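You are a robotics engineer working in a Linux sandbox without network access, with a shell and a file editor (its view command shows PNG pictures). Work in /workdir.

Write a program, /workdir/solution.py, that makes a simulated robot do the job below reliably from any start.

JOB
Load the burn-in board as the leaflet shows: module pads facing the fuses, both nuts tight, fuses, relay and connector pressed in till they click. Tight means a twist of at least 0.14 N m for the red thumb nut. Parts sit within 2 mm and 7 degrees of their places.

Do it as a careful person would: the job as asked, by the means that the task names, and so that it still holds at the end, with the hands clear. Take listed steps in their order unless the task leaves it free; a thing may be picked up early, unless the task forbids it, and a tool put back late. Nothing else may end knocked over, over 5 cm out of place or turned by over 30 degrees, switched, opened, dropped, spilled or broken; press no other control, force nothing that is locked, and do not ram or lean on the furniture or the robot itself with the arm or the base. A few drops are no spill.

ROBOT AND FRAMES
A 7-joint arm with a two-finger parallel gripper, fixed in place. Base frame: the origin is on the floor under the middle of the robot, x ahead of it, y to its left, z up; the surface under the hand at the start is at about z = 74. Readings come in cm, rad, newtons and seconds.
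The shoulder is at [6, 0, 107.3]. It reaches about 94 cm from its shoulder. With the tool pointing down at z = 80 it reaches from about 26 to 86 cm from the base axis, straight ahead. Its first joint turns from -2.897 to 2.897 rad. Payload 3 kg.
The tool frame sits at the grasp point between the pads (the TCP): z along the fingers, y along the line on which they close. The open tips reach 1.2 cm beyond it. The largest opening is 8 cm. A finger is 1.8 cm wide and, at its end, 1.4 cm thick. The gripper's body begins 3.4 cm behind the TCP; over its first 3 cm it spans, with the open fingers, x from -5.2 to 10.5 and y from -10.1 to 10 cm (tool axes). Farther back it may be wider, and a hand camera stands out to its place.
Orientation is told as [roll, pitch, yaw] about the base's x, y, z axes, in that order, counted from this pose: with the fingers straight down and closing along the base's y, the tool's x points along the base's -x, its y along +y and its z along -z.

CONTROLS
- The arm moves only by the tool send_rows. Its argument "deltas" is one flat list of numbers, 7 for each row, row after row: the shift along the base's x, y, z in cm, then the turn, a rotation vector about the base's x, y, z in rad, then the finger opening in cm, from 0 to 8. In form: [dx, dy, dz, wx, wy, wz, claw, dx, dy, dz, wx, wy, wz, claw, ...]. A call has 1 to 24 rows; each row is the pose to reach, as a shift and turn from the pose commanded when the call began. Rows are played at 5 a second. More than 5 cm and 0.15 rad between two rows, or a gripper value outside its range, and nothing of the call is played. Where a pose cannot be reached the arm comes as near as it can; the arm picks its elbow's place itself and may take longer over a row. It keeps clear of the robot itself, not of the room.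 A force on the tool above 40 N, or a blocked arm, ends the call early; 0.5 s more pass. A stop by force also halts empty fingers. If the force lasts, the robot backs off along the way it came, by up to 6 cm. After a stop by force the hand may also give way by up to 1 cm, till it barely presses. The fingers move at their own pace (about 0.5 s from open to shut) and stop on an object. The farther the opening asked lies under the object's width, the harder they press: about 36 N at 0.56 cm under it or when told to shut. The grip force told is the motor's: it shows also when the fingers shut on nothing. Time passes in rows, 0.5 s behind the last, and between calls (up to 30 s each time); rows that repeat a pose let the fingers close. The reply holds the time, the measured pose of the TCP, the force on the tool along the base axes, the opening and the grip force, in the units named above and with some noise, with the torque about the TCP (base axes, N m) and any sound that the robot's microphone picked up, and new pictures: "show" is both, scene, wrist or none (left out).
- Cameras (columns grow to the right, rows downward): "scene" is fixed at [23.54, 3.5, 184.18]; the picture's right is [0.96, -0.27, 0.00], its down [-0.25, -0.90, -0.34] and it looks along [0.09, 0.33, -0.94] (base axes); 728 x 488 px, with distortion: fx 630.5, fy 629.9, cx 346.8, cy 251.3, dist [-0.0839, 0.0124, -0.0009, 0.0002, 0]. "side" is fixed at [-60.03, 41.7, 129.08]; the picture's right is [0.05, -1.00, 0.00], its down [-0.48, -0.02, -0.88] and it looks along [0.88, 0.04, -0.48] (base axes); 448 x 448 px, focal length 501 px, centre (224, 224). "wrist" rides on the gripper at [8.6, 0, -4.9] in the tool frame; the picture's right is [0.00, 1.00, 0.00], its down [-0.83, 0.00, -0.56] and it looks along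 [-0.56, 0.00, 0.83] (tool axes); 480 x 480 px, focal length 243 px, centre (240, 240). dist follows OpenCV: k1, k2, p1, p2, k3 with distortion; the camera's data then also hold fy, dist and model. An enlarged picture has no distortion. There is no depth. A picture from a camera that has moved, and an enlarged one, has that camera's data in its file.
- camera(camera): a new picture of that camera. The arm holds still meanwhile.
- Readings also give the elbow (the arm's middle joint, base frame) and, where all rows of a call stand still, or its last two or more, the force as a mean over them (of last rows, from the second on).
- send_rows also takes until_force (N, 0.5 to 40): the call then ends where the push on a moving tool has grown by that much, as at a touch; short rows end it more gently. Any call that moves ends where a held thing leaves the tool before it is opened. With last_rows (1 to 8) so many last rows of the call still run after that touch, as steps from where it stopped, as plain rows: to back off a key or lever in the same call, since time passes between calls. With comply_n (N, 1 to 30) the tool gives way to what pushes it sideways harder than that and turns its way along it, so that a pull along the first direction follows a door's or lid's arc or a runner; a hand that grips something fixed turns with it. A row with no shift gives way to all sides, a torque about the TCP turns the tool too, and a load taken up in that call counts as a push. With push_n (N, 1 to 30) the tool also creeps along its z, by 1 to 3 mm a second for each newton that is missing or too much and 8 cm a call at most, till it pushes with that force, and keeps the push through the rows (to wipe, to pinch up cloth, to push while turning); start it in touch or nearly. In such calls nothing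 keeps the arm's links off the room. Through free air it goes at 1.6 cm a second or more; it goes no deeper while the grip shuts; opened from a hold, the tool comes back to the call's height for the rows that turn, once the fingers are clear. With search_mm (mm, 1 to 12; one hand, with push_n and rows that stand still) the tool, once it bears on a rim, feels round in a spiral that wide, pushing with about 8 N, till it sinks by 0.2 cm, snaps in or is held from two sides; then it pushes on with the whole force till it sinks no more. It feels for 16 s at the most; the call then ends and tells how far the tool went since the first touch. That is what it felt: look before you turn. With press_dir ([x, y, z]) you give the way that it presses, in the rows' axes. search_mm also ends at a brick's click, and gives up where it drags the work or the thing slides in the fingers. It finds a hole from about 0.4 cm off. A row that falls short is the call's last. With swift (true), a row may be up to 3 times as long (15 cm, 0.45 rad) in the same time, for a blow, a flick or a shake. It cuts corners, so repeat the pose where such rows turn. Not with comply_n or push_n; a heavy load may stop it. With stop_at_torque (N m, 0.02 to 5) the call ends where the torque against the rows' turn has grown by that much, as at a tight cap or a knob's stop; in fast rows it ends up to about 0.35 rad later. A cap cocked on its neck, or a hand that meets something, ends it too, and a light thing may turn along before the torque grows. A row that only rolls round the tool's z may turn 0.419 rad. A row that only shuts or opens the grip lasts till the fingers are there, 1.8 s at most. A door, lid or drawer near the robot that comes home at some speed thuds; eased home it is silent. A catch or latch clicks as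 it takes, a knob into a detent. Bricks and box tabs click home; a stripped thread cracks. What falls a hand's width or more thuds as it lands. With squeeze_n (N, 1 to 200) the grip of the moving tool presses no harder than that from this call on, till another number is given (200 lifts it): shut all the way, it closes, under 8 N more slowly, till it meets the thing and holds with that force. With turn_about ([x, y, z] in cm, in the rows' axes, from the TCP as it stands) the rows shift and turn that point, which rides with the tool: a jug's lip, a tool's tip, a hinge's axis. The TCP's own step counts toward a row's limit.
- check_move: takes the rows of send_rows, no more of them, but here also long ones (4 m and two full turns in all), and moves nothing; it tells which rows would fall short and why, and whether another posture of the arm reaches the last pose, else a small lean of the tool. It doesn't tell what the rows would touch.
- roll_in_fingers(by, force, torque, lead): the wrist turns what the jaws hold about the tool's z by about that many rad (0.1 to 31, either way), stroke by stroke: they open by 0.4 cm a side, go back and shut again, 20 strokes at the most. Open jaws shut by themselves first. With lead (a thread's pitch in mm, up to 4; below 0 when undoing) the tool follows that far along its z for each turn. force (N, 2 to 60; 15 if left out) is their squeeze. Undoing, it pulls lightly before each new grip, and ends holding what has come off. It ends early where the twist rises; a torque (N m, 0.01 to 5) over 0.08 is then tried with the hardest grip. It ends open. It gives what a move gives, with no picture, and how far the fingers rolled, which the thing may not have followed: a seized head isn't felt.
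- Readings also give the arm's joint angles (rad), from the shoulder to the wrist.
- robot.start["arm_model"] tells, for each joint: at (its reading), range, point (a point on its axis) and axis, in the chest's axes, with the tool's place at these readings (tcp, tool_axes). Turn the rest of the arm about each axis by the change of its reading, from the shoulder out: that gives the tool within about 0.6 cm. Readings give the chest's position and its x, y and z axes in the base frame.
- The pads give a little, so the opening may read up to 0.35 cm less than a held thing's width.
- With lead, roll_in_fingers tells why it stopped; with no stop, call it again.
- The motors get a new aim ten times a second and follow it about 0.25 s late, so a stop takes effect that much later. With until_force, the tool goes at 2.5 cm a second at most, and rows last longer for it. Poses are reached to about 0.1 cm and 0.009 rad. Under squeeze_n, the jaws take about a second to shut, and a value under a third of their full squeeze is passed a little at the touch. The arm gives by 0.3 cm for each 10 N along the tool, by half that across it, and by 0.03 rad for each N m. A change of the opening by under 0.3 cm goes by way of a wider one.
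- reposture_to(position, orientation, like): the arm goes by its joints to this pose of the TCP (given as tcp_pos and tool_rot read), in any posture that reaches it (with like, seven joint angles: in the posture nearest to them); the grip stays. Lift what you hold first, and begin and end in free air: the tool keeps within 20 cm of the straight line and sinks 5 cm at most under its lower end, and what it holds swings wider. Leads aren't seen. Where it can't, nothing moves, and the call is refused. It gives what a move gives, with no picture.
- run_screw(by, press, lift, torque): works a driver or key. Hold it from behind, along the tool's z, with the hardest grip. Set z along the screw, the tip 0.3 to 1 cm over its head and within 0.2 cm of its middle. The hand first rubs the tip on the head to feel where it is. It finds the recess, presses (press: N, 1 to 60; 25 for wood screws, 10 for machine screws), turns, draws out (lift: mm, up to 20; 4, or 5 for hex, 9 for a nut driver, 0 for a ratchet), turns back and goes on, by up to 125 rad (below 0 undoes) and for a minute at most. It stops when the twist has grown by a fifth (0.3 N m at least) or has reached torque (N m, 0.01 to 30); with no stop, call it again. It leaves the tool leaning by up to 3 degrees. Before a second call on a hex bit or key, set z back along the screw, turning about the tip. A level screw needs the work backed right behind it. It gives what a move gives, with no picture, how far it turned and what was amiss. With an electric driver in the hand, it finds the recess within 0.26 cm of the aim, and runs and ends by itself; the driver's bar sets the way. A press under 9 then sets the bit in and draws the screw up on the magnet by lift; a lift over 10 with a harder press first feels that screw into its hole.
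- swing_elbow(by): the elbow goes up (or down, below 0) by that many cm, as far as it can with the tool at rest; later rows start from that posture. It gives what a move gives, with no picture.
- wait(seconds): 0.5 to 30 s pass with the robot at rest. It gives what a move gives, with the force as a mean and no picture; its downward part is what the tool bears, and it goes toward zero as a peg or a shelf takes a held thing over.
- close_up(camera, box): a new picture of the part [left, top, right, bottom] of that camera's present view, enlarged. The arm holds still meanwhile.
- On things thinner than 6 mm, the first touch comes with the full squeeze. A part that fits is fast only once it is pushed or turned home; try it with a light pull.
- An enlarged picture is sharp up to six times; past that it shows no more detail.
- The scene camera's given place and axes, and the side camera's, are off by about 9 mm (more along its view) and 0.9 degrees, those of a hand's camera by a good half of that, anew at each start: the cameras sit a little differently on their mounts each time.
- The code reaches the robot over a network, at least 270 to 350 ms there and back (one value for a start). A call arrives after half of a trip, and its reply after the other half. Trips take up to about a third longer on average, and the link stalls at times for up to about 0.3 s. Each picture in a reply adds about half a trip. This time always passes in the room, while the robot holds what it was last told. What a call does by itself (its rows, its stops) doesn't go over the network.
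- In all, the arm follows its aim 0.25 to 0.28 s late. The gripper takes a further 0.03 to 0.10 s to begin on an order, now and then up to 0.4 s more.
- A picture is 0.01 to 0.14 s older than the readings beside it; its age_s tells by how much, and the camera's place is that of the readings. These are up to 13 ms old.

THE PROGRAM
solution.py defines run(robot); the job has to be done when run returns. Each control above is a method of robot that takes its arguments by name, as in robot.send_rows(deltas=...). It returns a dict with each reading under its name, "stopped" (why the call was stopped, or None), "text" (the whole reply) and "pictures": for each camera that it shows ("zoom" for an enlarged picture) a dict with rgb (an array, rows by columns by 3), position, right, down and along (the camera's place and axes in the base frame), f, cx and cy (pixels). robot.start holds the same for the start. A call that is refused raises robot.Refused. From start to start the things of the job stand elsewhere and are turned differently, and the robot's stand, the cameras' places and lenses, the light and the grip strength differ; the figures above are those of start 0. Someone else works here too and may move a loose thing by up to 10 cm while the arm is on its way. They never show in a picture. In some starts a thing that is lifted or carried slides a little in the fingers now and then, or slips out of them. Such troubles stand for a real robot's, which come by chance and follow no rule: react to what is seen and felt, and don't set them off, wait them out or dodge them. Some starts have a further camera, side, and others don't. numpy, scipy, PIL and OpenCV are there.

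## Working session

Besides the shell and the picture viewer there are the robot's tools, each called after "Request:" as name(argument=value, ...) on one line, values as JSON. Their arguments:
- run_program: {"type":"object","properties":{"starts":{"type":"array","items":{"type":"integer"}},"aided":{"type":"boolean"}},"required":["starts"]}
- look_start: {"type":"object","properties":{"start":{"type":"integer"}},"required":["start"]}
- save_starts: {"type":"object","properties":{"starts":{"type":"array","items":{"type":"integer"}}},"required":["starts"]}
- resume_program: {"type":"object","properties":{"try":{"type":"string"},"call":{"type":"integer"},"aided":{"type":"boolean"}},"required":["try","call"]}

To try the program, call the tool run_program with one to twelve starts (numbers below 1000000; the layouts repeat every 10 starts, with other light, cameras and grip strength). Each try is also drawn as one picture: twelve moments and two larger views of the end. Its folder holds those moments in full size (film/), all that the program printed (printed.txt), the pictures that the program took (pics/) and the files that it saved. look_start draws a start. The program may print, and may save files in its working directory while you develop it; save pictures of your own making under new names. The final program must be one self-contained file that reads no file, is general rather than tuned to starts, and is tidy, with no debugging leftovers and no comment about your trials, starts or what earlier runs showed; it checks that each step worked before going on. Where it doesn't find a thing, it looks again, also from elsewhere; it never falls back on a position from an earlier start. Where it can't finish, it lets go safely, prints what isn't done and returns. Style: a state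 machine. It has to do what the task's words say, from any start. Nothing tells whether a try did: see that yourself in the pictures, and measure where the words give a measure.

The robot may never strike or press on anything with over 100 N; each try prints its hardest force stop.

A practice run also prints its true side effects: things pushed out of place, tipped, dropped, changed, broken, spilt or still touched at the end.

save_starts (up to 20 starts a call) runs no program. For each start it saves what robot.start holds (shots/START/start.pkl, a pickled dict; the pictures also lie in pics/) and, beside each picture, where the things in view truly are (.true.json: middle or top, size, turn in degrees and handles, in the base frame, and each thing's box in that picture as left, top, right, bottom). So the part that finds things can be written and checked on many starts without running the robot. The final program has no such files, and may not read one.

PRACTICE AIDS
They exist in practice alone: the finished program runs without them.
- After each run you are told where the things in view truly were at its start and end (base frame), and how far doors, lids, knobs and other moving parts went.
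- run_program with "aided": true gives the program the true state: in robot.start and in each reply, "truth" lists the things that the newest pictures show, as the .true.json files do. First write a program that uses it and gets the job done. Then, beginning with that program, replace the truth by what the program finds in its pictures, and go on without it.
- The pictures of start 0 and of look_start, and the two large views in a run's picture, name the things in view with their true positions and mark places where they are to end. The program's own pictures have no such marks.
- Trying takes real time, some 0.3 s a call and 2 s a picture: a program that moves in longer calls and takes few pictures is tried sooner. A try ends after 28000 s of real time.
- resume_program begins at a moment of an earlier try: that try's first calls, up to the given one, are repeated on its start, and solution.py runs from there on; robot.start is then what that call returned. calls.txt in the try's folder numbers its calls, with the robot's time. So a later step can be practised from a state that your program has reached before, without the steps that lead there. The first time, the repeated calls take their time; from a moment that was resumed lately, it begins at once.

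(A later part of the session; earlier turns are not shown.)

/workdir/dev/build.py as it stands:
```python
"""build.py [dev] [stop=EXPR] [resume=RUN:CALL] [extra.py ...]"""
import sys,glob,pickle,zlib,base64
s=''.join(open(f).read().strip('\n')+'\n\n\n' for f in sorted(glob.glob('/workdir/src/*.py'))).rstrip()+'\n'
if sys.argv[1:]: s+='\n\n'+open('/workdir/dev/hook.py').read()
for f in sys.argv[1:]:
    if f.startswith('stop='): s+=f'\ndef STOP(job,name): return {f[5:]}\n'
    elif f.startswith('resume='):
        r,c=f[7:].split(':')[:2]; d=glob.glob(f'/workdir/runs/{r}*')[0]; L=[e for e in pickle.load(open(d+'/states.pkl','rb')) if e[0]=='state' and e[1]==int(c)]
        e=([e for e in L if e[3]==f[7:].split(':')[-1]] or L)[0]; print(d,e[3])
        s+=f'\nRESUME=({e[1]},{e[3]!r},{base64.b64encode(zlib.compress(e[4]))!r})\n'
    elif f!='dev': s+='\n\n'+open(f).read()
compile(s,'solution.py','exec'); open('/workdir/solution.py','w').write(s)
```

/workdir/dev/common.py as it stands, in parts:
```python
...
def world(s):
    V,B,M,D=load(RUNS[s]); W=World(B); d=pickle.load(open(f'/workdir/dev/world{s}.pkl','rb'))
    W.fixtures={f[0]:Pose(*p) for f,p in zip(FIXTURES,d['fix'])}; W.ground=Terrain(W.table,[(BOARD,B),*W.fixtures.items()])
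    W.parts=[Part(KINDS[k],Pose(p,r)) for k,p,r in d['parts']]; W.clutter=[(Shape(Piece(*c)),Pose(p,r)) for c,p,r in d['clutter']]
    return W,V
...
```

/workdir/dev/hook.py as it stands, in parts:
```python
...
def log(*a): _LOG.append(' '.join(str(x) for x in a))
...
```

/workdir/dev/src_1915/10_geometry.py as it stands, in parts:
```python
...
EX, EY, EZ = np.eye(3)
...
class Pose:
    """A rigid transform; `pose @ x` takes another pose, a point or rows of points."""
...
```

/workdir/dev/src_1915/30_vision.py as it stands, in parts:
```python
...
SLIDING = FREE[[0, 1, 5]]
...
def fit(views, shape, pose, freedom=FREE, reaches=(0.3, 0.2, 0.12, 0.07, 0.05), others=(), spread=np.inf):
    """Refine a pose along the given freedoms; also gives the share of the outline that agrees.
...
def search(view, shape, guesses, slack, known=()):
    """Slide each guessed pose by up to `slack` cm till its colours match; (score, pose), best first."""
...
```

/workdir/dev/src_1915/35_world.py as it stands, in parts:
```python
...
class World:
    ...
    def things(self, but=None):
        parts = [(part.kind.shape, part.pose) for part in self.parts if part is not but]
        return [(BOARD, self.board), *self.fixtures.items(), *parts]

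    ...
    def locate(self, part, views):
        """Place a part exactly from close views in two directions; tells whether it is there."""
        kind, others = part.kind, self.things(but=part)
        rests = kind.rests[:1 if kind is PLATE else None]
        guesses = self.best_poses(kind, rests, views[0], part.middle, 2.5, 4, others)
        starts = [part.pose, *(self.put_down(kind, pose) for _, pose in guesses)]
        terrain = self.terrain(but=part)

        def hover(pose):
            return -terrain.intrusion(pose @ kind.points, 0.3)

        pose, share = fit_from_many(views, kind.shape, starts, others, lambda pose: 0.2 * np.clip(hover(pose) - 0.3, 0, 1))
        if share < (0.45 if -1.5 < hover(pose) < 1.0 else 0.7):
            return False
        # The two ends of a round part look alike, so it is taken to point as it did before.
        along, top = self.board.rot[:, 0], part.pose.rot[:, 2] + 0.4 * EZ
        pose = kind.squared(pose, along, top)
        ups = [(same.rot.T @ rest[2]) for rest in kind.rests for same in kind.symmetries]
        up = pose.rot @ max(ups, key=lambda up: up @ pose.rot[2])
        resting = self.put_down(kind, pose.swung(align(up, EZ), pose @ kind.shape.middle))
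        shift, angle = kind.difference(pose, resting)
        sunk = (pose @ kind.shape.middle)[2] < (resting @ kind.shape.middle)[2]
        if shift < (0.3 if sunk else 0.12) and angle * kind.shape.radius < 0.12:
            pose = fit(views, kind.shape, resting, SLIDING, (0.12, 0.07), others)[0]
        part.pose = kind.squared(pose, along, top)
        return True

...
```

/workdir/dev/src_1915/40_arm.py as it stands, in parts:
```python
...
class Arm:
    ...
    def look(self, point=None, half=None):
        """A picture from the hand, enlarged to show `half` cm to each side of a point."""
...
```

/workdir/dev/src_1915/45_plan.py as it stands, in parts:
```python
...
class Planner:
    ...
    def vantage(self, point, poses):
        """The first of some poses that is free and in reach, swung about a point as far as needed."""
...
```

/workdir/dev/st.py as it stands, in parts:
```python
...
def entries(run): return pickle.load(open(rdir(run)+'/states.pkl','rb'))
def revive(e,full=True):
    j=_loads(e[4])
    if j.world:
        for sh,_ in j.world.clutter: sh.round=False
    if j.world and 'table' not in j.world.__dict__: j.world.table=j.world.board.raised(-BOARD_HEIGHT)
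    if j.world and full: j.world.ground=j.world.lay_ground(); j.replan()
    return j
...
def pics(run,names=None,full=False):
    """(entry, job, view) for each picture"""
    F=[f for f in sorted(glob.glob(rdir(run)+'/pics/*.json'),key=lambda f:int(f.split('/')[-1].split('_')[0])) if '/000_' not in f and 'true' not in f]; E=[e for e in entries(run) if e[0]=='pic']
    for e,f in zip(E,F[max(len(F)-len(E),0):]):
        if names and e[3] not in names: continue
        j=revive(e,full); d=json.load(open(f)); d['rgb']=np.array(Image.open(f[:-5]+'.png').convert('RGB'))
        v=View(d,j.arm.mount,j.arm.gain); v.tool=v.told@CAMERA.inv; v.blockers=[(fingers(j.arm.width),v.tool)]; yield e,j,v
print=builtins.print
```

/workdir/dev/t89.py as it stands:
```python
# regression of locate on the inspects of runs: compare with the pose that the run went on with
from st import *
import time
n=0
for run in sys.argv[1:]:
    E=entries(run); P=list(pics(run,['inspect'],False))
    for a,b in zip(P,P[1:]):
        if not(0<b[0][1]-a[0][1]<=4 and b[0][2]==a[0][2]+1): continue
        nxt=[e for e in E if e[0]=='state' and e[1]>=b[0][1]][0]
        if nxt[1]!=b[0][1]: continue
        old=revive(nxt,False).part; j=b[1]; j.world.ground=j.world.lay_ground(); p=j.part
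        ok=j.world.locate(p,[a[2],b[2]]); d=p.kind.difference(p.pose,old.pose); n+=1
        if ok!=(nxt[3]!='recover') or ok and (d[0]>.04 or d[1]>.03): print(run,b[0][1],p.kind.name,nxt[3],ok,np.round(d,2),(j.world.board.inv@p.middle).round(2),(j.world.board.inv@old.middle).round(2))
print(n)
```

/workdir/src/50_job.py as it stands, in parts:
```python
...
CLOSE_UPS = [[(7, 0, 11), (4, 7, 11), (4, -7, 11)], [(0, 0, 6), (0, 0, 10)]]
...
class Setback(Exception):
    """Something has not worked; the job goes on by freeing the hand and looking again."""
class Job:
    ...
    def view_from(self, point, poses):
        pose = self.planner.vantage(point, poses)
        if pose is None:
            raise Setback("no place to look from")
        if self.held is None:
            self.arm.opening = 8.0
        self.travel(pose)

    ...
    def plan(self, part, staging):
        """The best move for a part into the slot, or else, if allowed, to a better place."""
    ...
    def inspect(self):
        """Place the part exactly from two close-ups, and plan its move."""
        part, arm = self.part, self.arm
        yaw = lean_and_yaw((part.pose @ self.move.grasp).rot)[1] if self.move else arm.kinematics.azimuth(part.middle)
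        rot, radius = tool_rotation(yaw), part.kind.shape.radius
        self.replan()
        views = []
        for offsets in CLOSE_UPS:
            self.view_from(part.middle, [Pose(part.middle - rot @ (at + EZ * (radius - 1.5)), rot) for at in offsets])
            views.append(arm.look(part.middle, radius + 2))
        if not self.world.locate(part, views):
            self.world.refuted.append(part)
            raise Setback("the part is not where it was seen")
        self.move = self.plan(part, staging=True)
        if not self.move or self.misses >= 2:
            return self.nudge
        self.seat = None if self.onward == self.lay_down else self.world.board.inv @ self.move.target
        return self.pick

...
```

```bash
cd /workdir/dev && export PYTHONPATH=$PYTHONPATH:. && cat > t90.py <<'EOF'
# per-view share at the pose that the run went on with
from st import *
R=[]
for run in sys.argv[1:]:
    E=entries(run); P=list(pics(run,['inspect'],False))
    for a,b in zip(P,P[1:]):
        if not(0<b[0][1]-a[0][1]<=4 and b[0][2]==a[0][2]+1): continue
        nxt=[e for e in E if e[0]=='state' and e[1]>=b[0][1]][0]
        if nxt[1]!=b[0][1] or nxt[3]=='recover': continue
        j=revive(nxt,False); p=j.part; o=j.world.things(but=p)
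        sh=[fit([v[2]],p.kind.shape,p.pose,SLIDING,(0.1,),o)[1] for v in (a,b)]
        after=[e for e in E if e[0]=='state' and e[1]>nxt[1]][0][3]
        R.append((min(sh),run,b[0][1],p.kind.name,np.round(sh,2).tolist(),nxt[3],after))
R.sort(key=lambda r:r[0]); print(len(R))
for r in R[:14]: print(*r[1:])
EOF
(python3 t90.py $(ls ../runs | grep -E '^(052|047)_') > /tmp/a.txt 2>&1 &) ; python3 t90.py $(ls ../runs | grep -E '^(050|045)_') > /tmp/b.txt 2>&1; sleep 5; cat /tmp/a.txt /tmp/b.txt
```

```text
625
047_start618 255 hood [1.0, 0.0] pick recover
052_start141 37 module [0.9, 0.0] pick recover
052_start143 231 hood [0.82, 0.0] nudge look_nearby
052_start144 388 nut [0.99, 0.0] pick recover
052_start149 661 orange fuse [0.66, 0.39] pick lay_down
047_start120 118 module [0.46, 0.51] pick lay_down
052_start144 800 red fuse [0.7, 0.47] pick recover
052_start146 516 nut [0.91, 0.48] pick lay_down
052_start144 785 red fuse [0.74, 0.48] pick lay_down
047_start127 163 module [0.58, 0.52] pick lay_down
052_start147 769 connector [0.7, 0.53] pick recover
052_start142 680 relay [0.54, 0.75] pick lay_down
047_start124 177 module [0.54, 0.69] pick lay_down
047_start121 308 hood [1.0, 0.55] pick lay_down
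631
045_start116 129 module [0.88, 0.0] pick recover
045_start117 180 hood [0.89, 0.0] pick recover
045_start119 281 nut [0.99, 0.0] pick recover
050_start130 307 hood [0.97, 0.0] pick recover
050_start132 302 hood [1.0, 0.0] pick recover
050_start133 230 hood [1.0, 0.0] pick recover
050_start628 298 hood [0.82, 0.0] pick recover
050_start139 593 orange fuse [0.46, 0.77] pick lay_down
050_start137 525 purple fuse [0.73, 0.47] pick lay_down
045_start114 640 connector [0.52, 0.72] pick lay_down
045_start605 718 relay [0.54, 0.98] pick carry
050_start139 827 connector [0.65, 0.54] pick lay_down
050_start133 159 module [0.56, 0.57] pick carry
050_start134 511 nut [0.93, 0.57] pick lay_down
```

```bash
cd /workdir && python3 - <<'EOF'
p='src/50_job.py'; s=open(p).read()
old=s[s.index("        for offsets in CLOSE_UPS:\n"):s.index("        self.move = self.plan(part, staging=True)")]
new='''        for offsets in CLOSE_UPS:
            poses = [Pose(part.middle - rot @ (at + EZ * (radius - 1.5)), rot) for at in offsets]
            if self.planner.vantage(part.middle, poses):
                self.view_from(part.middle, poses)
                views.append(arm.look(part.middle, radius + 2))
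        if len(views) < 2 or not self.world.locate(part, views):
            self.world.refuted.append(part)
            raise Setback("the part is not found where it was seen")
'''
open(p,'w').write(s.replace(old,new))
p='src/35_world.py'; s=open(p).read()
old='''        if share < (0.45 if -1.5 < hover(pose) < 1.0 else 0.7):
            return False
'''
new='''        still_there = fit(views[-1:], kind.shape, pose, SLIDING, (0.1,), others)[1] > 0.15
        if share < (0.45 if -1.5 < hover(pose) < 1.0 else 0.7) or not still_there:
            return False
'''
assert old in s; open(p,'w').write(s.replace(old,new))
EOF
python3 - <<'EOF'
import glob,re,collections
n=0;tot=0
for f in sorted(glob.glob('/workdir/runs/0[3-5]*/log.txt')):
    L=open(f).read().split('\n'); 
    if not any('== finish' in l for l in L) or not any('connector' in l for l in L): continue
    tot+=1; st=''; last=''; inj=False
    for l in L:
        if l.startswith('=='): st=l; inj=False
        if 'DROP ' in l: inj=True
        if 'SETBACK the part has slipped' in l and not inj:
            m=re.search(r'-> (err )?(\[[^]]*\])',last); n+=1
            w=st.split(); print(f[14:26],w[1],' '.join(w[3:-1]),m.group(0) if m else '',end=' | ' if n%2 else '\n')
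        if '->' in l: last=l
print(n,tot)
EOF
```

```text
031_start41/ lay_down connector -> [35.46, -4.26, 4.55] | 033_start43/ carry module 2 -> [-0.28, 5.53, 5.38]
033_start43/ carry hood 1 -> [-9.99, 1.1, 8.2] | 033_start43/ carry relay -> [9.29, -7.15, 5.48]
037_start47/ carry module 2 -> [-10.18, -11.06, 5.05] | 045_start111 carry module 6 -> [-23.97, -1.29, 8.58]
045_start113 carry module 5 -> [-0.11, 0.07, 5.8] | 045_start115 carry module 2 -> [-29.22, -9.01, 8.65]
045_start605 carry module 1 -> [-28.48, -7.45, 8.27] | 045_start605 swing_upright orange fuse -> [14.77, -12.0, 4.95]
045_start605 carry relay -> [-2.0, -10.6, 5.79] | 045_start608 carry hood 3 -> [6.05, 5.44, 7.03]
045_start608 carry hood 6 -> [-16.31, -8.08, 7.89] | 047_start121 carry module 6 -> [-4.9, -0.64, 8.54]
047_start123 carry module 5 -> [-4.78, -8.24, 5.37] | 047_start123 pick red fuse -> [27.24, -15.97, 1.58]
047_start123 carry relay -> [3.83, -5.65, 6.04] | 047_start129 carry relay -> [35.1, 0.2, 6.72]
050_start130 carry relay -> [24.46, -9.77, 4.28] | 050_start135 carry hood 1 -> [-8.19, 4.78, 8.07]
050_start628 carry module 1 -> [-6.63, 5.33, 8.11] | 050_start628 lay_down nut 1 -> [-11.03, -9.91, 8.02]
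050_start628 lay_down nut 2 -> [-40.34, -17.2, 2.39] | 23 63
```

```bash
cd /workdir && python3 dev/build.py && awk 'length>124' solution.py | wc -l && python3 -m pyflakes solution.py 2>&1 | head; wc solution.py; cd dev && export PYTHONPATH=$PYTHONPATH:. && python3 t89.py 052_start141 052_start144; cd ..; cp -r src dev/src_2005; cp solution.py dev/final_2005.py
```

```text
0
python3.13: No module named pyflakes
  2275  14084 116418 solution.py
052_start141 37 module pick False [0.2  0.06] [-24.49 -17.28  -0.12] [-24.44 -17.35  -0.29]
052_start144 388 nut pick False [0.07 0.18] [49.17  1.97 -0.71] [49.16  1.95 -0.64]
68
```

Request:
run_program(starts=[150,151,152,153,154,155,156,157,648,159,163,165])

```text
start 150: the program ran to its end; ended at 1097 s after 636 calls; force stops 0; side effects: none; picture: runs/053_start150/film.png
truly, at the start (base frame, cm): camera module middle [-0.7, 50.8, 75.3], turned -158.0 degrees; lens hood middle [20.2, 34.3, 74.9], turned -172.0 degrees; camera module middle [25.2, 73.0, 75.3], turned 90.0 degrees; lens hood middle [26.8, 29.6, 74.9], turned 61.0 degrees; camera module middle [23.3, 62.5, 75.8], turned -45.0 degrees; lens hood middle [4.3, 57.1, 75.4], turned 162.0 degrees; camera module middle [15.9, 77.6, 75.3], turned 144.0 degrees; lens hood middle [11.6, 37.1, 74.9], turned 1.0 degrees; camera module middle [4.3, 47.3, 75.3], turned 174.0 degrees; lens hood middle [-5.2, 57.4, 74.9], turned -19.0 degrees; camera module middle [13.0, 55.0, 75.8], turned -174.0 degrees; lens hood middle [29.1, 24.3, 74.9], turned -103.0 degrees; hold-down plate middle [56.6, 27.2, 76.5], turned -45.0 degrees; red thumb nut middle [40.2, 51.3, 74.7], turned 122.0 degrees; red thumb nut middle [44.5, 13.0, 75.2],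 turned -146.0 degrees; purple blade fuse middle [57.7, 12.9, 74.8], turned -38.0 degrees
truly, at the end (base frame, cm): camera module middle [31.1, 51.6, 77.0], turned -45.0 degrees; lens hood middle [35.7, 46.9, 78.3], turned 156.0 degrees; camera module middle [27.4, 48.0, 77.0], turned -45.0 degrees; lens hood middle [36.4, 38.9, 78.4], turned 61.0 degrees; camera module middle [35.5, 47.2, 77.0], turned -45.0 degrees; lens hood middle [31.4, 51.3, 78.3], turned 102.0 degrees; camera module middle [31.7, 43.6, 77.0], turned -45.0 degrees; lens hood middle [40.1, 42.5, 78.3], turned 2.0 degrees; camera module middle [36.1, 39.2, 77.0], turned -44.0 degrees; lens hood middle [31.9, 43.3, 78.3], turned -20.0 degrees; camera module middle [39.8, 42.8, 77.0], turned -45.0 degrees; lens hood middle [27.7, 47.7, 78.3], turned -42.0 degrees; hold-down plate middle [33.9, 45.1, 80.3], turned 135.0 degrees; red thumb nut middle [26.3, 52.8, 80.4], turned -38.0 degrees; red thumb nut middle [41.5, 37.4, 80.4], turned -35.0 degrees; purple blade fuse middle [21.0, 46.2, 76.6], turned -45.0 degrees
module 1: in place
module 2: in place
module 3: in place
module 4: in place
module 5: in place
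module 6: in place
hood 1: in place
hood 2: in place
hood 3: in place
hood 4: in place
hood 5: in place
hood 6: in place
plate: in place
nut 1: in place
nut 2: in place
running nut 2 down: 0.10 N m
tightening nut 1: 0.22 N m
tightening nut 2: 0.22 N m
purple fuse: clicked home
orange fuse: clicked home
red fuse: clicked home
relay: clicked home
connector: clicked home

start 151: the program ran to its end; ended at 1095 s after 656 calls; force stops 1, the hardest at 40 N; side effects: none; picture: runs/053_start151/film.png
truly, at the start (base frame, cm): camera module middle [65.8, 45.2, 75.3], turned -92.0 degrees; lens hood middle [50.6, 50.6, 74.9], turned 160.0 degrees; camera module middle [36.8, 28.9, 75.8], turned -109.0 degrees; lens hood middle [34.7, 20.9, 74.9], turned -111.0 degrees; camera module middle [30.7, 32.5, 75.3], turned -165.0 degrees; lens hood middle [38.7, 49.8, 74.9], turned -163.0 degrees; camera module middle [44.2, 48.3, 75.3], turned 150.0 degrees; lens hood middle [65.2, 32.3, 74.9], turned -97.0 degrees; camera module middle [60.5, 45.6, 75.3], turned 104.0 degrees; lens hood middle [29.2, 13.0, 74.9], turned -179.0 degrees; camera module middle [46.2, 40.4, 75.8], turned 163.0 degrees; lens hood middle [34.1, 16.9, 74.9], turned -146.0 degrees; hold-down plate middle [58.2, -28.0, 76.5], turned -48.0 degrees; red thumb nut middle [33.3, 4.9, 74.7], turned -13.0 degrees; red thumb nut middle [38.9, -37.2, 74.7], turned 27.0 degrees; purple blade fuse middle [44.6, -36.9, 74.3], turned -94.0 degrees
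truly, at the end (base frame, cm): camera module middle [53.4, 14.5, 77.0], turned -90.0 degrees; lens hood middle [53.3, 1.8, 78.3], turned 160.0 degrees; camera module middle [53.4, 8.4, 77.0], turned -90.0 degrees; lens hood middle [48.2, 14.2, 78.3], turned -81.0 degrees; camera module middle [53.4, 2.1, 77.0], turned -90.0 degrees; lens hood middle [48.2, 8.0, 78.3], turned 167.0 degrees; camera module middle [48.1, 2.3, 77.0], turned -90.0 degrees; lens hood middle [53.5, 8.0, 78.3], turned -69.0 degrees; camera module middle [48.2, 14.6, 77.0], turned -90.0 degrees; lens hood middle [48.0, 1.9, 78.3], turned 149.0 degrees; camera module middle [48.2, 8.4, 77.0], turned -90.0 degrees; lens hood middle [53.4, 14.1, 78.3], turned 3.0 degrees; hold-down plate middle [50.8, 7.9, 80.3], turned 90.0 degrees; red thumb nut middle [50.7, -2.8, 80.4], turned 88.0 degrees; red thumb nut middle [50.9, 18.8, 80.4], turned 160.0 degrees; purple blade fuse middle [42.4, 17.9, 76.6], turned -91.0 degrees
module 1: in place
module 2: in place
module 3: in place
module 4: in place
module 5: in place
module 6: in place
hood 1: in place
hood 2: in place
hood 3: in place
hood 4: in place
hood 5: in place
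hood 6: in place
plate: in place
nut 1: in place
nut 2: in place
running nut 2 down: 0.10 N m
tightening nut 1: 0.22 N m
tightening nut 2: 0.29 N m
purple fuse: clicked home
orange fuse: clicked home
red fuse: clicked home
relay: clicked home
connector: clicked home

start 152: the program ran to its end; ended at 1055 s after 645 calls; force stops 1, the hardest at 40 N; side effects: none; picture: runs/053_start152/film.png
truly, at the start (base frame, cm): camera module middle [-1.3, 67.1, 75.3], turned -78.0 degrees; lens hood middle [4.9, 45.0, 74.9], turned 165.0 degrees; camera module middle [20.2, 82.0, 75.3], turned -113.0 degrees; lens hood middle [20.5, 36.4, 74.9], turned 5.0 degrees; camera module middle [18.1, 55.7, 75.8], turned -21.0 degrees; lens hood middle [0.1, 50.4, 74.9], turned 50.0 degrees; camera module middle [-8.1, 62.8, 75.3], turned 44.0 degrees; lens hood middle [17.6, 38.8, 74.9], turned -157.0 degrees; camera module middle [14.1, 51.8, 75.8], turned -121.0 degrees; lens hood middle [3.4, 71.6, 74.9], turned 89.0 degrees; camera module middle [23.9, 75.1, 75.3], turned 152.0 degrees; lens hood middle [8.9, 41.4, 74.9], turned -117.0 degrees; hold-down plate middle [56.6, 27.2, 76.5], turned -45.0 degrees; red thumb nut middle [31.3, 21.2, 74.7], turned 110.0 degrees; red thumb nut middle [49.3, 7.4, 75.2], turned 87.0 degrees; purple blade fuse middle [41.3, 15.6, 74.8], turned -21.0 degrees
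truly, at the end (base frame, cm): camera module middle [31.7, 43.2, 77.0], turned -45.0 degrees; lens hood middle [36.4, 38.7, 78.4], turned 164.0 degrees; camera module middle [36.1, 38.9, 77.0], turned -45.0 degrees; lens hood middle [31.2, 51.0, 78.3], turned -54.0 degrees; camera module middle [35.4, 47.0, 77.0], turned -45.0 degrees; lens hood middle [32.0, 43.0, 78.4], turned 19.0 degrees; camera module middle [27.3, 47.5, 77.0], turned -45.0 degrees; lens hood middle [39.9, 42.3, 78.4], turned -157.0 degrees; camera module middle [39.7, 42.6, 77.0], turned -45.0 degrees; lens hood middle [27.5, 47.2, 78.3], turned 119.0 degrees; camera module middle [30.9, 51.3, 77.0], turned -44.0 degrees; lens hood middle [35.7, 46.7, 78.4], turned -146.0 degrees; hold-down plate middle [33.8, 44.7, 80.4], turned 135.0 degrees; red thumb nut middle [26.1, 52.4, 80.4], turned 58.0 degrees; red thumb nut middle [41.5, 37.2, 80.6], turned 9.0 degrees; purple blade fuse middle [20.9, 45.7, 76.6], turned -44.0 degrees
module 1: in place
module 2: in place
module 3: in place
module 4: in place
module 5: in place
module 6: in place
hood 1: in place
hood 2: in place
hood 3: in place
hood 4: in place
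hood 5: in place
hood 6: in place
plate: in place
nut 1: in place
nut 2: in place
running nut 2 down: 0.11 N m
tightening nut 1: 0.22 N m
tightening nut 2: 0.26 N m
purple fuse: clicked home
orange fuse: clicked home
red fuse: clicked home
relay: clicked home
connector: clicked home

start 153: the program ran to its end; ended at 1195 s after 654 calls; force stops 0; side effects: none; picture: runs/053_start153/film.png
truly, at the start (base frame, cm): camera module middle [78.7, 5.9, 75.3], turned 63.0 degrees; lens hood middle [59.1, -4.5, 75.4], turned -13.0 degrees; camera module middle [63.6, -8.8, 75.8], turned 86.0 degrees; lens hood middle [52.1, -0.2, 74.9], turned -16.0 degrees; camera module middle [72.1, 13.1, 75.3], turned 140.0 degrees; lens hood middle [58.6, 9.4, 74.9], turned -86.0 degrees; camera module middle [45.0, -6.1, 75.3], turned 144.0 degrees; lens hood middle [81.5, -1.5, 74.9], turned 3.0 degrees; camera module middle [86.4, -11.5, 75.3], turned -85.0 degrees; lens hood middle [39.0, -11.7, 74.9], turned 65.0 degrees; camera module middle [41.9, -15.3, 75.3], turned -132.0 degrees; lens hood middle [68.4, -24.1, 74.7], turned -37.0 degrees; hold-down plate middle [25.9, -58.6, 76.0], turned -31.0 degrees; red thumb nut middle [38.5, -50.4, 75.2], turned -144.0 degrees; red thumb nut middle [34.2, -23.5, 74.7], turned -89.0 degrees; purple blade fuse middle [36.5, -19.6, 74.3], turned -37.0 degrees
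truly, at the end (base frame, cm): camera module middle [49.9, -32.8, 77.0], turned -134.0 degrees; lens hood middle [54.7, -20.6, 78.3], turned -16.0 degrees; camera module middle [50.6, -24.8, 77.0], turned -135.0 degrees; lens hood middle [49.7, -33.1, 78.4], turned -14.0 degrees; camera module middle [55.0, -20.4, 77.0], turned -135.0 degrees; lens hood middle [54.0, -28.7, 78.3], turned -116.0 degrees; camera module middle [54.3, -28.5, 77.0], turned -135.0 degrees; lens hood middle [50.3, -25.1, 78.3], turned -56.0 degrees; camera module middle [46.3, -29.2, 77.0], turned -135.0 degrees; lens hood middle [58.4, -24.4, 78.3], turned -85.0 degrees; camera module middle [58.7, -24.1, 77.0], turned -135.0 degrees; lens hood middle [46.1, -29.4, 78.3], turned -101.0 degrees; hold-down plate middle [52.2, -27.0, 80.3], turned 45.0 degrees; red thumb nut middle [59.8, -19.2, 80.4], turned 127.0 degrees; red thumb nut middle [44.5, -34.5, 80.4], turned -16.0 degrees; purple blade fuse middle [53.2, -14.0, 76.7], turned -135.0 degrees
module 1: in place
module 2: in place
module 3: in place
module 4: in place
module 5: in place
module 6: in place
hood 1: in place
hood 2: in place
hood 3: in place
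hood 4: the part is not found where it was seen
hood 4: in place
hood 5: in place
hood 6: in place
plate: in place
nut 1: in place
nut 2: in place
running nut 2 down: 0.11 N m
tightening nut 1: 0.23 N m
tightening nut 2: 0.27 N m
purple fuse: clicked home
orange fuse: clicked home
red fuse: clicked home
relay: clicked home
connector: clicked home

start 154: the program ran to its end; ended at 1642 s after 916 calls; force stops 0; side effects: none; picture: runs/053_start154/film.png
truly, at the start (base frame, cm): camera module middle [46.4, 41.2, 75.8], turned 87.0 degrees; lens hood middle [34.6, 22.6, 74.9], turned -172.0 degrees; camera module middle [37.2, 32.5, 75.8], turned 74.0 degrees; lens hood middle [45.8, 53.4, 74.9], turned -140.0 degrees; camera module middle [34.0, 17.8, 75.3], turned 95.0 degrees; lens hood middle [43.4, 46.7, 75.4], turned -166.0 degrees; camera module middle [31.5, 43.2, 75.3], turned 74.0 degrees; lens hood middle [32.0, 38.3, 74.9], turned 116.0 degrees; camera module middle [66.4, 48.3, 75.3], turned -152.0 degrees; lens hood middle [40.1, 42.2, 75.4], turned -117.0 degrees; camera module middle [64.2, 41.7, 75.3], turned -146.0 degrees; lens hood middle [33.9, 7.1, 74.9], turned -74.0 degrees; hold-down plate middle [60.5, -17.1, 76.1], turned -165.0 degrees; red thumb nut middle [49.9, -36.2, 74.7], turned 105.0 degrees; red thumb nut middle [32.0, 2.4, 74.7], turned -179.0 degrees; purple blade fuse middle [45.2, -25.1, 74.8], turned 35.0 degrees
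truly, at the end (base frame, cm): camera module middle [53.7, 6.9, 77.0], turned -90.0 degrees; lens hood middle [53.7, 6.6, 78.3], turned 158.0 degrees; camera module middle [48.7, 13.1, 77.0], turned -90.0 degrees; lens hood middle [48.7, 12.7, 78.4], turned -140.0 degrees; camera module middle [48.7, 19.3, 77.0], turned -90.0 degrees; lens hood middle [48.7, 18.9, 78.4], turned -128.0 degrees; camera module middle [53.8, 13.1, 77.0], turned -90.0 degrees; lens hood middle [53.9, 18.9, 78.4], turned 146.0 degrees; camera module middle [53.9, 19.2, 77.0], turned -90.0 degrees; lens hood middle [53.8, 12.7, 78.3], turned -84.0 degrees; camera module middle [48.6, 6.9, 77.0], turned -90.0 degrees; lens hood middle [48.6, 6.6, 78.3], turned -105.0 degrees; hold-down plate middle [51.3, 12.6, 80.3], turned -90.0 degrees; red thumb nut middle [51.2, 23.5, 80.5], turned 97.0 degrees; red thumb nut middle [51.2, 1.9, 80.4], turned 173.0 degrees; purple blade fuse middle [46.9, -5.1, 74.8], turned 33.0 degrees
module 1: in place
module 2: the fingers closed to 1.50 cm, not on the part
module 2: the part is not found where it was seen
module 2: the fingers closed to 1.43 cm, not on the part
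module 2: the fingers closed to 1.43 cm, not on the part
module 2: in place
module 3: the fingers closed to 1.45 cm, not on the part
module 3: in place
module 4: in place
module 5: the fingers closed to 1.45 cm, not on the part
module 5: the fingers closed to 1.45 cm, not on the part
module 5: the fingers closed to 1.49 cm, not on the part
module 5: the fingers closed to 1.46 cm, not on the part
module 5: in place
module 6: the fingers closed to 1.47 cm, not on the part
module 6: the fingers closed to 1.48 cm, not on the part
module 6: the fingers closed to 1.47 cm, not on the part
module 6: in place
hood 1: in place
hood 2: the part has slipped out of the fingers
hood 2: in place
hood 3: in place
hood 4: in place
hood 5: in place
hood 6: in place
plate: in place
nut 1: in place
nut 2: in place
running nut 2 down: 0.11 N m
tightening nut 1: 0.24 N m
tightening nut 2: 0.26 N m
purple fuse: the fingers closed to 0.00 cm, not on the part
purple fuse: the fingers closed to 0.01 cm, not on the part
purple fuse: the fingers closed to 0.00 cm, not on the part
purple fuse: the part has slipped out of the fingers
not done: purple fuse
not done: orange fuse
not done: red fuse
not done: relay
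not done: connector

start 155: the program ran to its end; ended at 1198 s after 691 calls; force stops 0; side effects: none; picture: runs/053_start155/film.png
truly, at the start (base frame, cm): camera module middle [16.2, 51.7, 75.3], turned -6.0 degrees; lens hood middle [33.4, 73.0, 74.9], turned -131.0 degrees; camera module middle [-4.4, 72.0, 75.3], turned -96.0 degrees; lens hood middle [6.2, 71.8, 75.4], turned 149.0 degrees; camera module middle [25.5, 74.5, 75.8], turned -45.0 degrees; lens hood middle [24.5, 47.5, 74.9], turned 80.0 degrees; camera module middle [1.1, 81.7, 75.3], turned 1.0 degrees; lens hood middle [21.5, 43.3, 74.9], turned 15.0 degrees; camera module middle [-1.4, 63.4, 75.3], turned 33.0 degrees; lens hood middle [6.9, 59.5, 74.9], turned 105.0 degrees; camera module middle [28.5, 84.0, 75.3], turned 19.0 degrees; lens hood middle [12.6, 72.8, 75.4], turned 134.0 degrees; hold-down plate middle [66.3, 33.2, 76.5], turned 111.0 degrees; red thumb nut middle [62.8, 15.5, 74.7], turned -103.0 degrees; red thumb nut middle [47.3, 23.7, 75.2], turned -78.0 degrees; purple blade fuse middle [46.7, 17.7, 74.3], turned 149.0 degrees
truly, at the end (base frame, cm): camera module middle [34.6, 62.3, 77.0], turned -45.0 degrees; lens hood middle [43.5, 53.3, 78.4], turned -131.0 degrees; camera module middle [43.3, 53.5, 77.0], turned -45.0 degrees; lens hood middle [39.1, 57.7, 78.3], turned 148.0 degrees; camera module middle [30.8, 58.6, 77.0], turned -45.0 degrees; lens hood middle [39.9, 49.7, 78.3], turned 49.0 degrees; camera module middle [35.3, 54.2, 77.0], turned -45.0 degrees; lens hood middle [35.5, 54.0, 78.3], turned 27.0 degrees; camera module middle [38.9, 57.9, 77.0], turned -45.0 degrees; lens hood middle [31.0, 58.4, 78.3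], turned 135.0 degrees; camera module middle [39.6, 49.9, 77.0], turned -45.0 degrees; lens hood middle [34.8, 62.0, 78.3], turned -140.0 degrees; hold-down plate middle [37.4, 55.7, 80.3], turned 135.0 degrees; red thumb nut middle [29.7, 63.4, 80.4], turned 87.0 degrees; red thumb nut middle [45.0, 48.1, 80.4], turned -15.0 degrees; purple blade fuse middle [24.4, 56.8, 76.6], turned -45.0 degrees
module 1: in place
module 2: in place
module 3: in place
module 4: in place
module 5: in place
module 6: in place
hood 1: in place
hood 2: the part is not found where it was seen
hood 2: in place
hood 3: in place
hood 4: in place
hood 5: in place
hood 6: in place
plate: in place
nut 1: in place
nut 2: in place
running nut 2 down: 0.13 N m
tightening nut 1: 0.22 N m
tightening nut 2: 0.23 N m
purple fuse: clicked home
orange fuse: clicked home
red fuse: clicked home
relay: clicked home
connector: clicked home

start 156: the program ran to its end; ended at 1158 s after 694 calls; force stops 0; side effects: none; picture: runs/053_start156/film.png
truly, at the start (base frame, cm): camera module middle [60.7, 49.3, 75.8], turned -90.0 degrees; lens hood middle [63.0, 54.8, 74.9], turned 51.0 degrees; camera module middle [51.1, 47.4, 75.8], turned 155.0 degrees; lens hood middle [69.4, 54.8, 74.9], turned 60.0 degrees; camera module middle [39.3, 28.2, 75.3], turned -75.0 degrees; lens hood middle [41.9, 47.3, 75.4], turned -93.0 degrees; camera module middle [68.8, 47.5, 75.3], turned 59.0 degrees; lens hood middle [60.3, 43.2, 75.4], turned 5.0 degrees; camera module middle [52.5, 58.3, 75.3], turned 119.0 degrees; lens hood middle [36.2, 20.2, 74.9], turned -51.0 degrees; camera module middle [65.0, 16.2, 75.3], turned 103.0 degrees; lens hood middle [39.4, 23.9, 74.9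], turned -5.0 degrees; hold-down plate middle [50.9, -31.6, 76.2], turned -2.0 degrees; red thumb nut middle [40.5, 5.8, 74.7], turned 70.0 degrees; red thumb nut middle [41.6, -17.3, 75.2], turned 87.0 degrees; purple blade fuse middle [53.8, -19.3, 74.8], turned -128.0 degrees
truly, at the end (base frame, cm): camera module middle [58.2, 18.2, 77.0], turned -90.0 degrees; lens hood middle [53.0, 17.9, 78.4], turned -9.0 degrees; camera module middle [58.3, 11.9, 77.0], turned -90.0 degrees; lens hood middle [53.1, 11.6, 78.4], turned 31.0 degrees; camera module middle [58.3, 24.3, 77.0], turned -90.0 degrees; lens hood middle [58.3, 24.0, 78.3], turned 117.0 degrees; camera module middle [53.0, 12.0, 77.0], turned -90.0 degrees; lens hood middle [58.3, 11.5, 78.4], turned -26.0 degrees; camera module middle [53.1, 24.3, 77.0], turned -90.0 degrees; lens hood middle [58.3, 17.8, 78.4], turned -50.0 degrees; camera module middle [53.0, 18.2, 77.0], turned -90.0 degrees; lens hood middle [53.2, 24.0, 78.3], turned 27.0 degrees; hold-down plate middle [55.6, 17.7, 80.4], turned 90.0 degrees; red thumb nut middle [55.7, 28.6, 80.4], turned 47.0 degrees; red thumb nut middle [55.7, 7.0, 80.6], turned -23.0 degrees; purple blade fuse middle [47.3, 27.6, 76.6], turned -90.0 degrees
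module 1: in place
module 2: in place
module 3: in place
module 4: in place
module 5: in place
module 6: in place
hood 1: in place
hood 2: in place
hood 3: in place
hood 4: in place
hood 5: in place
hood 6: in place
plate: in place
nut 1: in place
nut 2: in place
running nut 2 down: 0.17 N m
tightening nut 1: 0.22 N m
tightening nut 2: 0.25 N m
purple fuse: the part does not sit well in the fingers
purple fuse: the part does not sit well in the fingers
purple fuse: clicked home
orange fuse: clicked home
red fuse: clicked home
relay: clicked home
connector: clicked home

start 157: the program ran to its end; ended at 1098 s after 671 calls; force stops 0; side effects: none; picture: runs/053_start157/film.png
truly, at the start (base frame, cm): camera module middle [48.2, 58.6, 75.3], turned 136.0 degrees; lens hood middle [38.8, 59.0, 74.9], turned 58.0 degrees; camera module middle [35.4, 49.6, 75.3], turned -123.0 degrees; lens hood middle [35.1, 33.8, 74.9], turned 116.0 degrees; camera module middle [34.8, 17.6, 75.3], turned 84.0 degrees; lens hood middle [65.9, 44.8, 74.9], turned -175.0 degrees; camera module middle [44.7, 39.3, 75.8], turned -180.0 degrees; lens hood middle [37.7, 23.2, 74.9], turned 167.0 degrees; camera module middle [55.4, 59.9, 75.3], turned -59.0 degrees; lens hood middle [41.2, 15.7, 74.9], turned -61.0 degrees; camera module middle [51.4, 36.8, 75.8], turned -5.0 degrees; lens hood middle [37.7, 9.6, 74.9], turned -57.0 degrees; hold-down plate middle [59.4, -16.7, 76.5], turned -87.0 degrees; red thumb nut middle [36.1, 3.1, 74.7], turned -66.0 degrees; red thumb nut middle [42.0, -25.5, 74.7], turned -40.0 degrees; purple blade fuse middle [53.1, 0.0, 74.8], turned -50.0 degrees
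truly, at the end (base frame, cm): camera module middle [53.3, 12.0, 77.0], turned -89.0 degrees; lens hood middle [53.2, 11.6, 78.4], turned -109.0 degrees; camera module middle [58.4, 18.2, 77.0], turned -89.0 degrees; lens hood middle [58.4, 17.9, 78.4], turned 117.0 degrees; camera module middle [58.4, 24.5, 77.0], turned -89.0 degrees; lens hood middle [58.5, 11.7, 78.4], turned -175.0 degrees; camera module middle [53.2, 18.2, 77.0], turned -89.0 degrees; lens hood middle [58.4, 24.1, 78.4], turned 168.0 degrees; camera module middle [58.5, 12.0, 77.0], turned -89.0 degrees; lens hood middle [53.3, 17.8, 78.4], turned -61.0 degrees; camera module middle [53.2, 24.3, 77.0], turned -89.0 degrees; lens hood middle [53.3, 24.0, 78.3], turned -54.0 degrees; hold-down plate middle [55.7, 17.8, 80.4], turned 91.0 degrees; red thumb nut middle [56.0, 7.0, 80.6], turned -21.0 degrees; red thumb nut middle [55.7, 28.6, 80.4], turned -4.0 degrees; purple blade fuse middle [47.3, 27.5, 76.6], turned -89.0 degrees
module 1: in place
module 2: in place
module 3: in place
module 4: in place
module 5: in place
module 6: in place
hood 1: the part has slipped out of the fingers
hood 1: in place
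hood 2: in place
hood 3: the part is not found where it was seen
hood 3: in place
hood 4: in place
hood 5: in place
hood 6: in place
plate: in place
nut 1: in place
nut 2: in place
running nut 2 down: the nut does not run down
running nut 2 down: 0.10 N m
tightening nut 1: 0.23 N m
tightening nut 2: 0.29 N m
purple fuse: clicked home
orange fuse: clicked home
red fuse: clicked home
relay: clicked home
connector: clicked home

start 648: the program ran to its end; ended at 851 s after 515 calls; force stops 0; side effects: none; picture: runs/053_start648/film.png
truly, at the start (base frame, cm): camera module middle [30.8, 72.3, 75.3], turned -130.0 degrees; lens hood middle [26.5, 61.2, 75.5], turned -153.0 degrees; camera module middle [13.8, 44.6, 75.8], turned -177.0 degrees; lens hood middle [30.1, 21.2, 74.9], turned -5.0 degrees; camera module middle [54.1, 38.1, 75.3], turned -46.0 degrees; lens hood middle [14.0, 33.2, 74.9], turned 34.0 degrees; camera module middle [8.2, 64.4, 75.3], turned 50.0 degrees; lens hood middle [14.9, 37.7, 74.9], turned 149.0 degrees; camera module middle [20.3, 71.1, 75.3], turned 28.0 degrees; lens hood middle [17.8, 35.9, 74.9], turned 65.0 degrees; camera module middle [21.7, 30.1, 75.3], turned -109.0 degrees; lens hood middle [7.2, 43.7, 74.9], turned -38.0 degrees; hold-down plate middle [71.5, 21.5, 76.0], turned 56.0 degrees; red thumb nut middle [54.4, 19.8, 75.2], turned -13.0 degrees; red thumb nut middle [43.5, 6.5, 74.7], turned -33.0 degrees; purple blade fuse middle [33.6, 17.2, 74.3], turned 73.0 degrees
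truly, at the end (base frame, cm): camera module middle [38.7, 36.4, 77.0], turned -45.0 degrees; lens hood middle [22.7, 47.3, 74.7], turned -45.0 degrees; camera module middle [42.4, 40.2, 77.0], turned -45.0 degrees; lens hood middle [38.9, 36.2, 78.4], turned -65.0 degrees; camera module middle [43.2, 32.0, 77.0], turned -45.0 degrees; lens hood middle [38.4, 44.3, 78.4], turned 34.0 degrees; camera module middle [46.7, 35.8, 77.0], turned -45.0 degrees; lens hood middle [46.9, 35.6, 78.4], turned 150.0 degrees; camera module middle [34.4, 40.9, 77.0], turned -45.0 degrees; lens hood middle [34.7, 40.6, 78.4], turned 6.0 degrees; camera module middle [38.1, 44.5, 77.0], turned -45.0 degrees; lens hood middle [42.6, 39.9, 78.4], turned -37.0 degrees; hold-down plate middle [71.5, 21.5, 76.0], turned 56.0 degrees; red thumb nut middle [54.4, 19.8, 75.2], turned -13.0 degrees; red thumb nut middle [43.5, 6.5, 74.7], turned -33.0 degrees; purple blade fuse middle [33.6, 17.2, 74.3], turned 73.0 degrees
module 1: in place
module 2: in place
module 3: in place
module 4: in place
module 5: in place
module 6: in place
hood 1: in place
hood 2: in place
hood 3: in place
hood 4: in place
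hood 5: the part has slipped out of the fingers
hood 5: in place
hood 6: the fingers came down on something
hood 6: the fingers came down on something
hood 6: the fingers came down on something
hood 6: the fingers came down on something
not done: hood 6
not done: plate
not done: nut 1
not done: running nut 1 down
not done: nut 2
not done: running nut 2 down
not done: tightening nut 1
not done: tightening nut 2
not done: purple fuse
not done: orange fuse
not done: red fuse
not done: relay
not done: connector

start 159: the program ran to its end; ended at 1039 s after 586 calls; force stops 0; side effects: none; picture: runs/053_start159/film.png
truly, at the start (base frame, cm): camera module middle [60.3, 11.8, 75.8], turned -117.0 degrees; lens hood middle [63.5, 20.5, 74.9], turned 121.0 degrees; camera module middle [70.1, -1.6, 75.8], turned -135.0 degrees; lens hood middle [61.3, 23.0, 74.9], turned 23.0 degrees; camera module middle [70.9, 24.5, 75.3], turned 131.0 degrees; lens hood middle [88.8, -8.1, 74.9], turned 44.0 degrees; camera module middle [46.5, 12.9, 75.3], turned -177.0 degrees; lens hood middle [76.8, -5.0, 74.9], turned -75.0 degrees; camera module middle [37.5, -5.2, 75.3], turned -50.0 degrees; lens hood middle [79.6, 4.2, 74.9], turned 126.0 degrees; camera module middle [54.5, 18.5, 75.3], turned -54.0 degrees; lens hood middle [59.9, 3.6, 75.4], turned 131.0 degrees; hold-down plate middle [28.8, -46.1, 76.5], turned -126.0 degrees; red thumb nut middle [11.1, -32.5, 75.2], turned 132.0 degrees; red thumb nut middle [10.5, -43.3, 74.7], turned 119.0 degrees; purple blade fuse middle [24.1, -23.1, 74.8], turned -126.0 degrees
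truly, at the end (base frame, cm): camera module middle [46.4, -22.0, 77.0], turned -136.0 degrees; lens hood middle [42.6, -18.6, 78.3], turned 58.0 degrees; camera module middle [51.6, -9.7, 77.0], turned -136.0 degrees; lens hood middle [46.9, -14.3, 78.3], turned 53.0 degrees; camera module middle [42.8, -18.3, 77.0], turned -136.0 degrees; lens hood middle [50.5, -17.9, 78.3], turned 13.0 degrees; camera module middle [55.2, -13.4, 77.0], turned -136.0 degrees; lens hood middle [54.9, -13.6, 78.4], turned -135.0 degrees; camera module middle [47.2, -14.0, 77.0], turned -136.0 degrees; lens hood middle [51.3, -10.0, 78.3], turned 65.0 degrees; camera module middle [50.8, -17.7, 77.0], turned -135.0 degrees; lens hood middle [46.2, -22.3, 78.3], turned 130.0 degrees; hold-down plate middle [48.7, -16.2, 80.3], turned -136.0 degrees; red thumb nut middle [41.0, -23.7, 80.4], turned 76.0 degrees; red thumb nut middle [56.4, -8.6, 80.4], turned 42.0 degrees; purple blade fuse middle [49.8, -3.2, 76.6], turned -136.0 degrees
module 1: in place
module 2: in place
module 3: in place
module 4: in place
module 5: in place
module 6: in place
hood 1: in place
hood 2: in place
hood 3: in place
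hood 4: in place
hood 5: in place
hood 6: in place
plate: in place
nut 1: in place
nut 2: in place
running nut 2 down: 0.10 N m
tightening nut 1: 0.24 N m
tightening nut 2: 0.25 N m
purple fuse: clicked home
orange fuse: clicked home
red fuse: clicked home
relay: clicked home
connector: clicked home

start 163: the program ran to its end; ended at 1121 s after 646 calls; force stops 0; side effects: none; picture: runs/053_start163/film.png
truly, at the start (base frame, cm): camera module middle [78.7, 5.9, 75.3], turned 63.0 degrees; lens hood middle [59.1, -4.5, 75.4], turned -13.0 degrees; camera module middle [63.6, -8.8, 75.8], turned 86.0 degrees; lens hood middle [52.1, -0.2, 74.9], turned -16.0 degrees; camera module middle [72.1, 13.1, 75.3], turned 140.0 degrees; lens hood middle [58.6, 9.4, 74.9], turned -86.0 degrees; camera module middle [45.0, -6.1, 75.3], turned 144.0 degrees; lens hood middle [81.5, -1.5, 74.9], turned 3.0 degrees; camera module middle [86.4, -11.5, 75.3], turned -85.0 degrees; lens hood middle [39.0, -11.7, 74.9], turned 65.0 degrees; camera module middle [41.9, -15.3, 75.3], turned -132.0 degrees; lens hood middle [68.4, -24.1, 74.7], turned -37.0 degrees; hold-down plate middle [25.9, -58.6, 76.0], turned -31.0 degrees; red thumb nut middle [38.5, -50.4, 75.2], turned -144.0 degrees; red thumb nut middle [34.2, -23.5, 74.7], turned -89.0 degrees; purple blade fuse middle [36.5, -19.6, 74.3], turned -37.0 degrees
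truly, at the end (base frame, cm): camera module middle [46.2, -29.2, 77.0], turned -135.0 degrees; lens hood middle [49.6, -33.0, 78.4], turned -12.0 degrees; camera module middle [49.8, -32.7, 77.0], turned -135.0 degrees; lens hood middle [54.7, -20.7, 78.3], turned 15.0 degrees; camera module middle [55.0, -20.4, 77.0], turned -135.0 degrees; lens hood middle [58.3, -24.4, 78.3], turned -147.0 degrees; camera module middle [54.2, -28.4, 77.0], turned -135.0 degrees; lens hood middle [50.3, -25.0, 78.3], turned 3.0 degrees; camera module middle [50.6, -24.7, 77.0], turned -135.0 degrees; lens hood middle [53.9, -28.6, 78.3], turned 34.0 degrees; camera module middle [58.6, -24.1, 77.0], turned -135.0 degrees; lens hood middle [45.9, -29.4, 78.3], turned -95.0 degrees; hold-down plate middle [52.1, -26.9, 80.3], turned 45.0 degrees; red thumb nut middle [44.4, -34.5, 80.4], turned -71.0 degrees; red thumb nut middle [59.8, -19.3, 80.4], turned 89.0 degrees; purple blade fuse middle [53.2, -14.0, 76.7], turned -135.0 degrees
module 1: in place
module 2: the part is not found where it was seen
module 2: in place
module 3: in place
module 4: in place
module 5: in place
module 6: in place
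hood 1: in place
hood 2: in place
hood 3: in place
hood 4: in place
hood 5: in place
hood 6: in place
plate: in place
nut 1: in place
nut 2: in place
running nut 2 down: 0.10 N m
tightening nut 1: 0.23 N m
tightening nut 2: 0.25 N m
purple fuse: clicked home
orange fuse: the fingers closed to 0.00 cm, not on the part
orange fuse: clicked home
red fuse: clicked home
relay: clicked home
connector: clicked home

start 165: the program ran to its end; ended at 1160 s after 690 calls; force stops 0; side effects: none; picture: runs/053_start165/film.png
truly, at the start (base frame, cm): camera module middle [16.2, 51.7, 75.3], turned -6.0 degrees; lens hood middle [33.4, 73.0, 74.9], turned -131.0 degrees; camera module middle [-4.4, 72.0, 75.3], turned -96.0 degrees; lens hood middle [6.2, 71.8, 75.4], turned 149.0 degrees; camera module middle [25.5, 74.5, 75.8], turned -45.0 degrees; lens hood middle [24.5, 47.5, 74.9], turned 80.0 degrees; camera module middle [1.1, 81.7, 75.3], turned 1.0 degrees; lens hood middle [21.5, 43.3, 74.9], turned 15.0 degrees; camera module middle [-1.4, 63.4, 75.3], turned 33.0 degrees; lens hood middle [6.9, 59.5, 74.9], turned 105.0 degrees; camera module middle [28.5, 84.0, 75.3], turned 19.0 degrees; lens hood middle [12.6, 72.8, 75.4], turned 134.0 degrees; hold-down plate middle [66.3, 33.2, 76.5], turned 111.0 degrees; red thumb nut middle [62.8, 15.5, 74.7], turned -103.0 degrees; red thumb nut middle [47.3, 23.7, 75.2], turned -78.0 degrees; purple blade fuse middle [46.7, 17.7, 74.3], turned 149.0 degrees
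truly, at the end (base frame, cm): camera module middle [43.4, 53.3, 77.0], turned -45.0 degrees; lens hood middle [35.7, 53.6, 78.4], turned -101.0 degrees; camera module middle [34.8, 62.0, 77.0], turned -45.0 degrees; lens hood middle [39.4, 57.3, 78.4], turned 118.0 degrees; camera module middle [31.0, 58.4, 77.0], turned -45.0 degrees; lens hood middle [31.3, 58.1, 78.3], turned 111.0 degrees; camera module middle [35.4, 53.9, 77.0], turned -45.0 degrees; lens hood middle [43.6, 53.1, 78.4], turned 14.0 degrees; camera module middle [39.1, 57.6, 77.0], turned -45.0 degrees; lens hood middle [40.1, 49.4, 78.4], turned 105.0 degrees; camera module middle [39.8, 49.6, 77.0], turned -45.0 degrees; lens hood middle [35.0, 61.8, 78.3], turned -75.0 degrees; hold-down plate middle [37.5, 55.5, 80.3], turned 135.0 degrees; red thumb nut middle [29.9, 63.2, 80.4], turned 67.0 degrees; red thumb nut middle [45.2, 47.9, 80.5], turned -170.0 degrees; purple blade fuse middle [24.7, 56.5, 76.6], turned -45.0 degrees
module 1: in place
module 2: in place
module 3: in place
module 4: in place
module 5: in place
module 6: in place
hood 1: in place
hood 2: in place
hood 3: in place
hood 4: in place
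hood 5: in place
hood 6: in place
plate: the part has slipped out of the fingers
plate: in place
nut 1: in place
nut 2: in place
running nut 2 down: 0.12 N m
tightening nut 1: 0.23 N m
tightening nut 2: 0.24 N m
purple fuse: clicked home
orange fuse: clicked home
red fuse: clicked home
relay: clicked home
connector: clicked home
```

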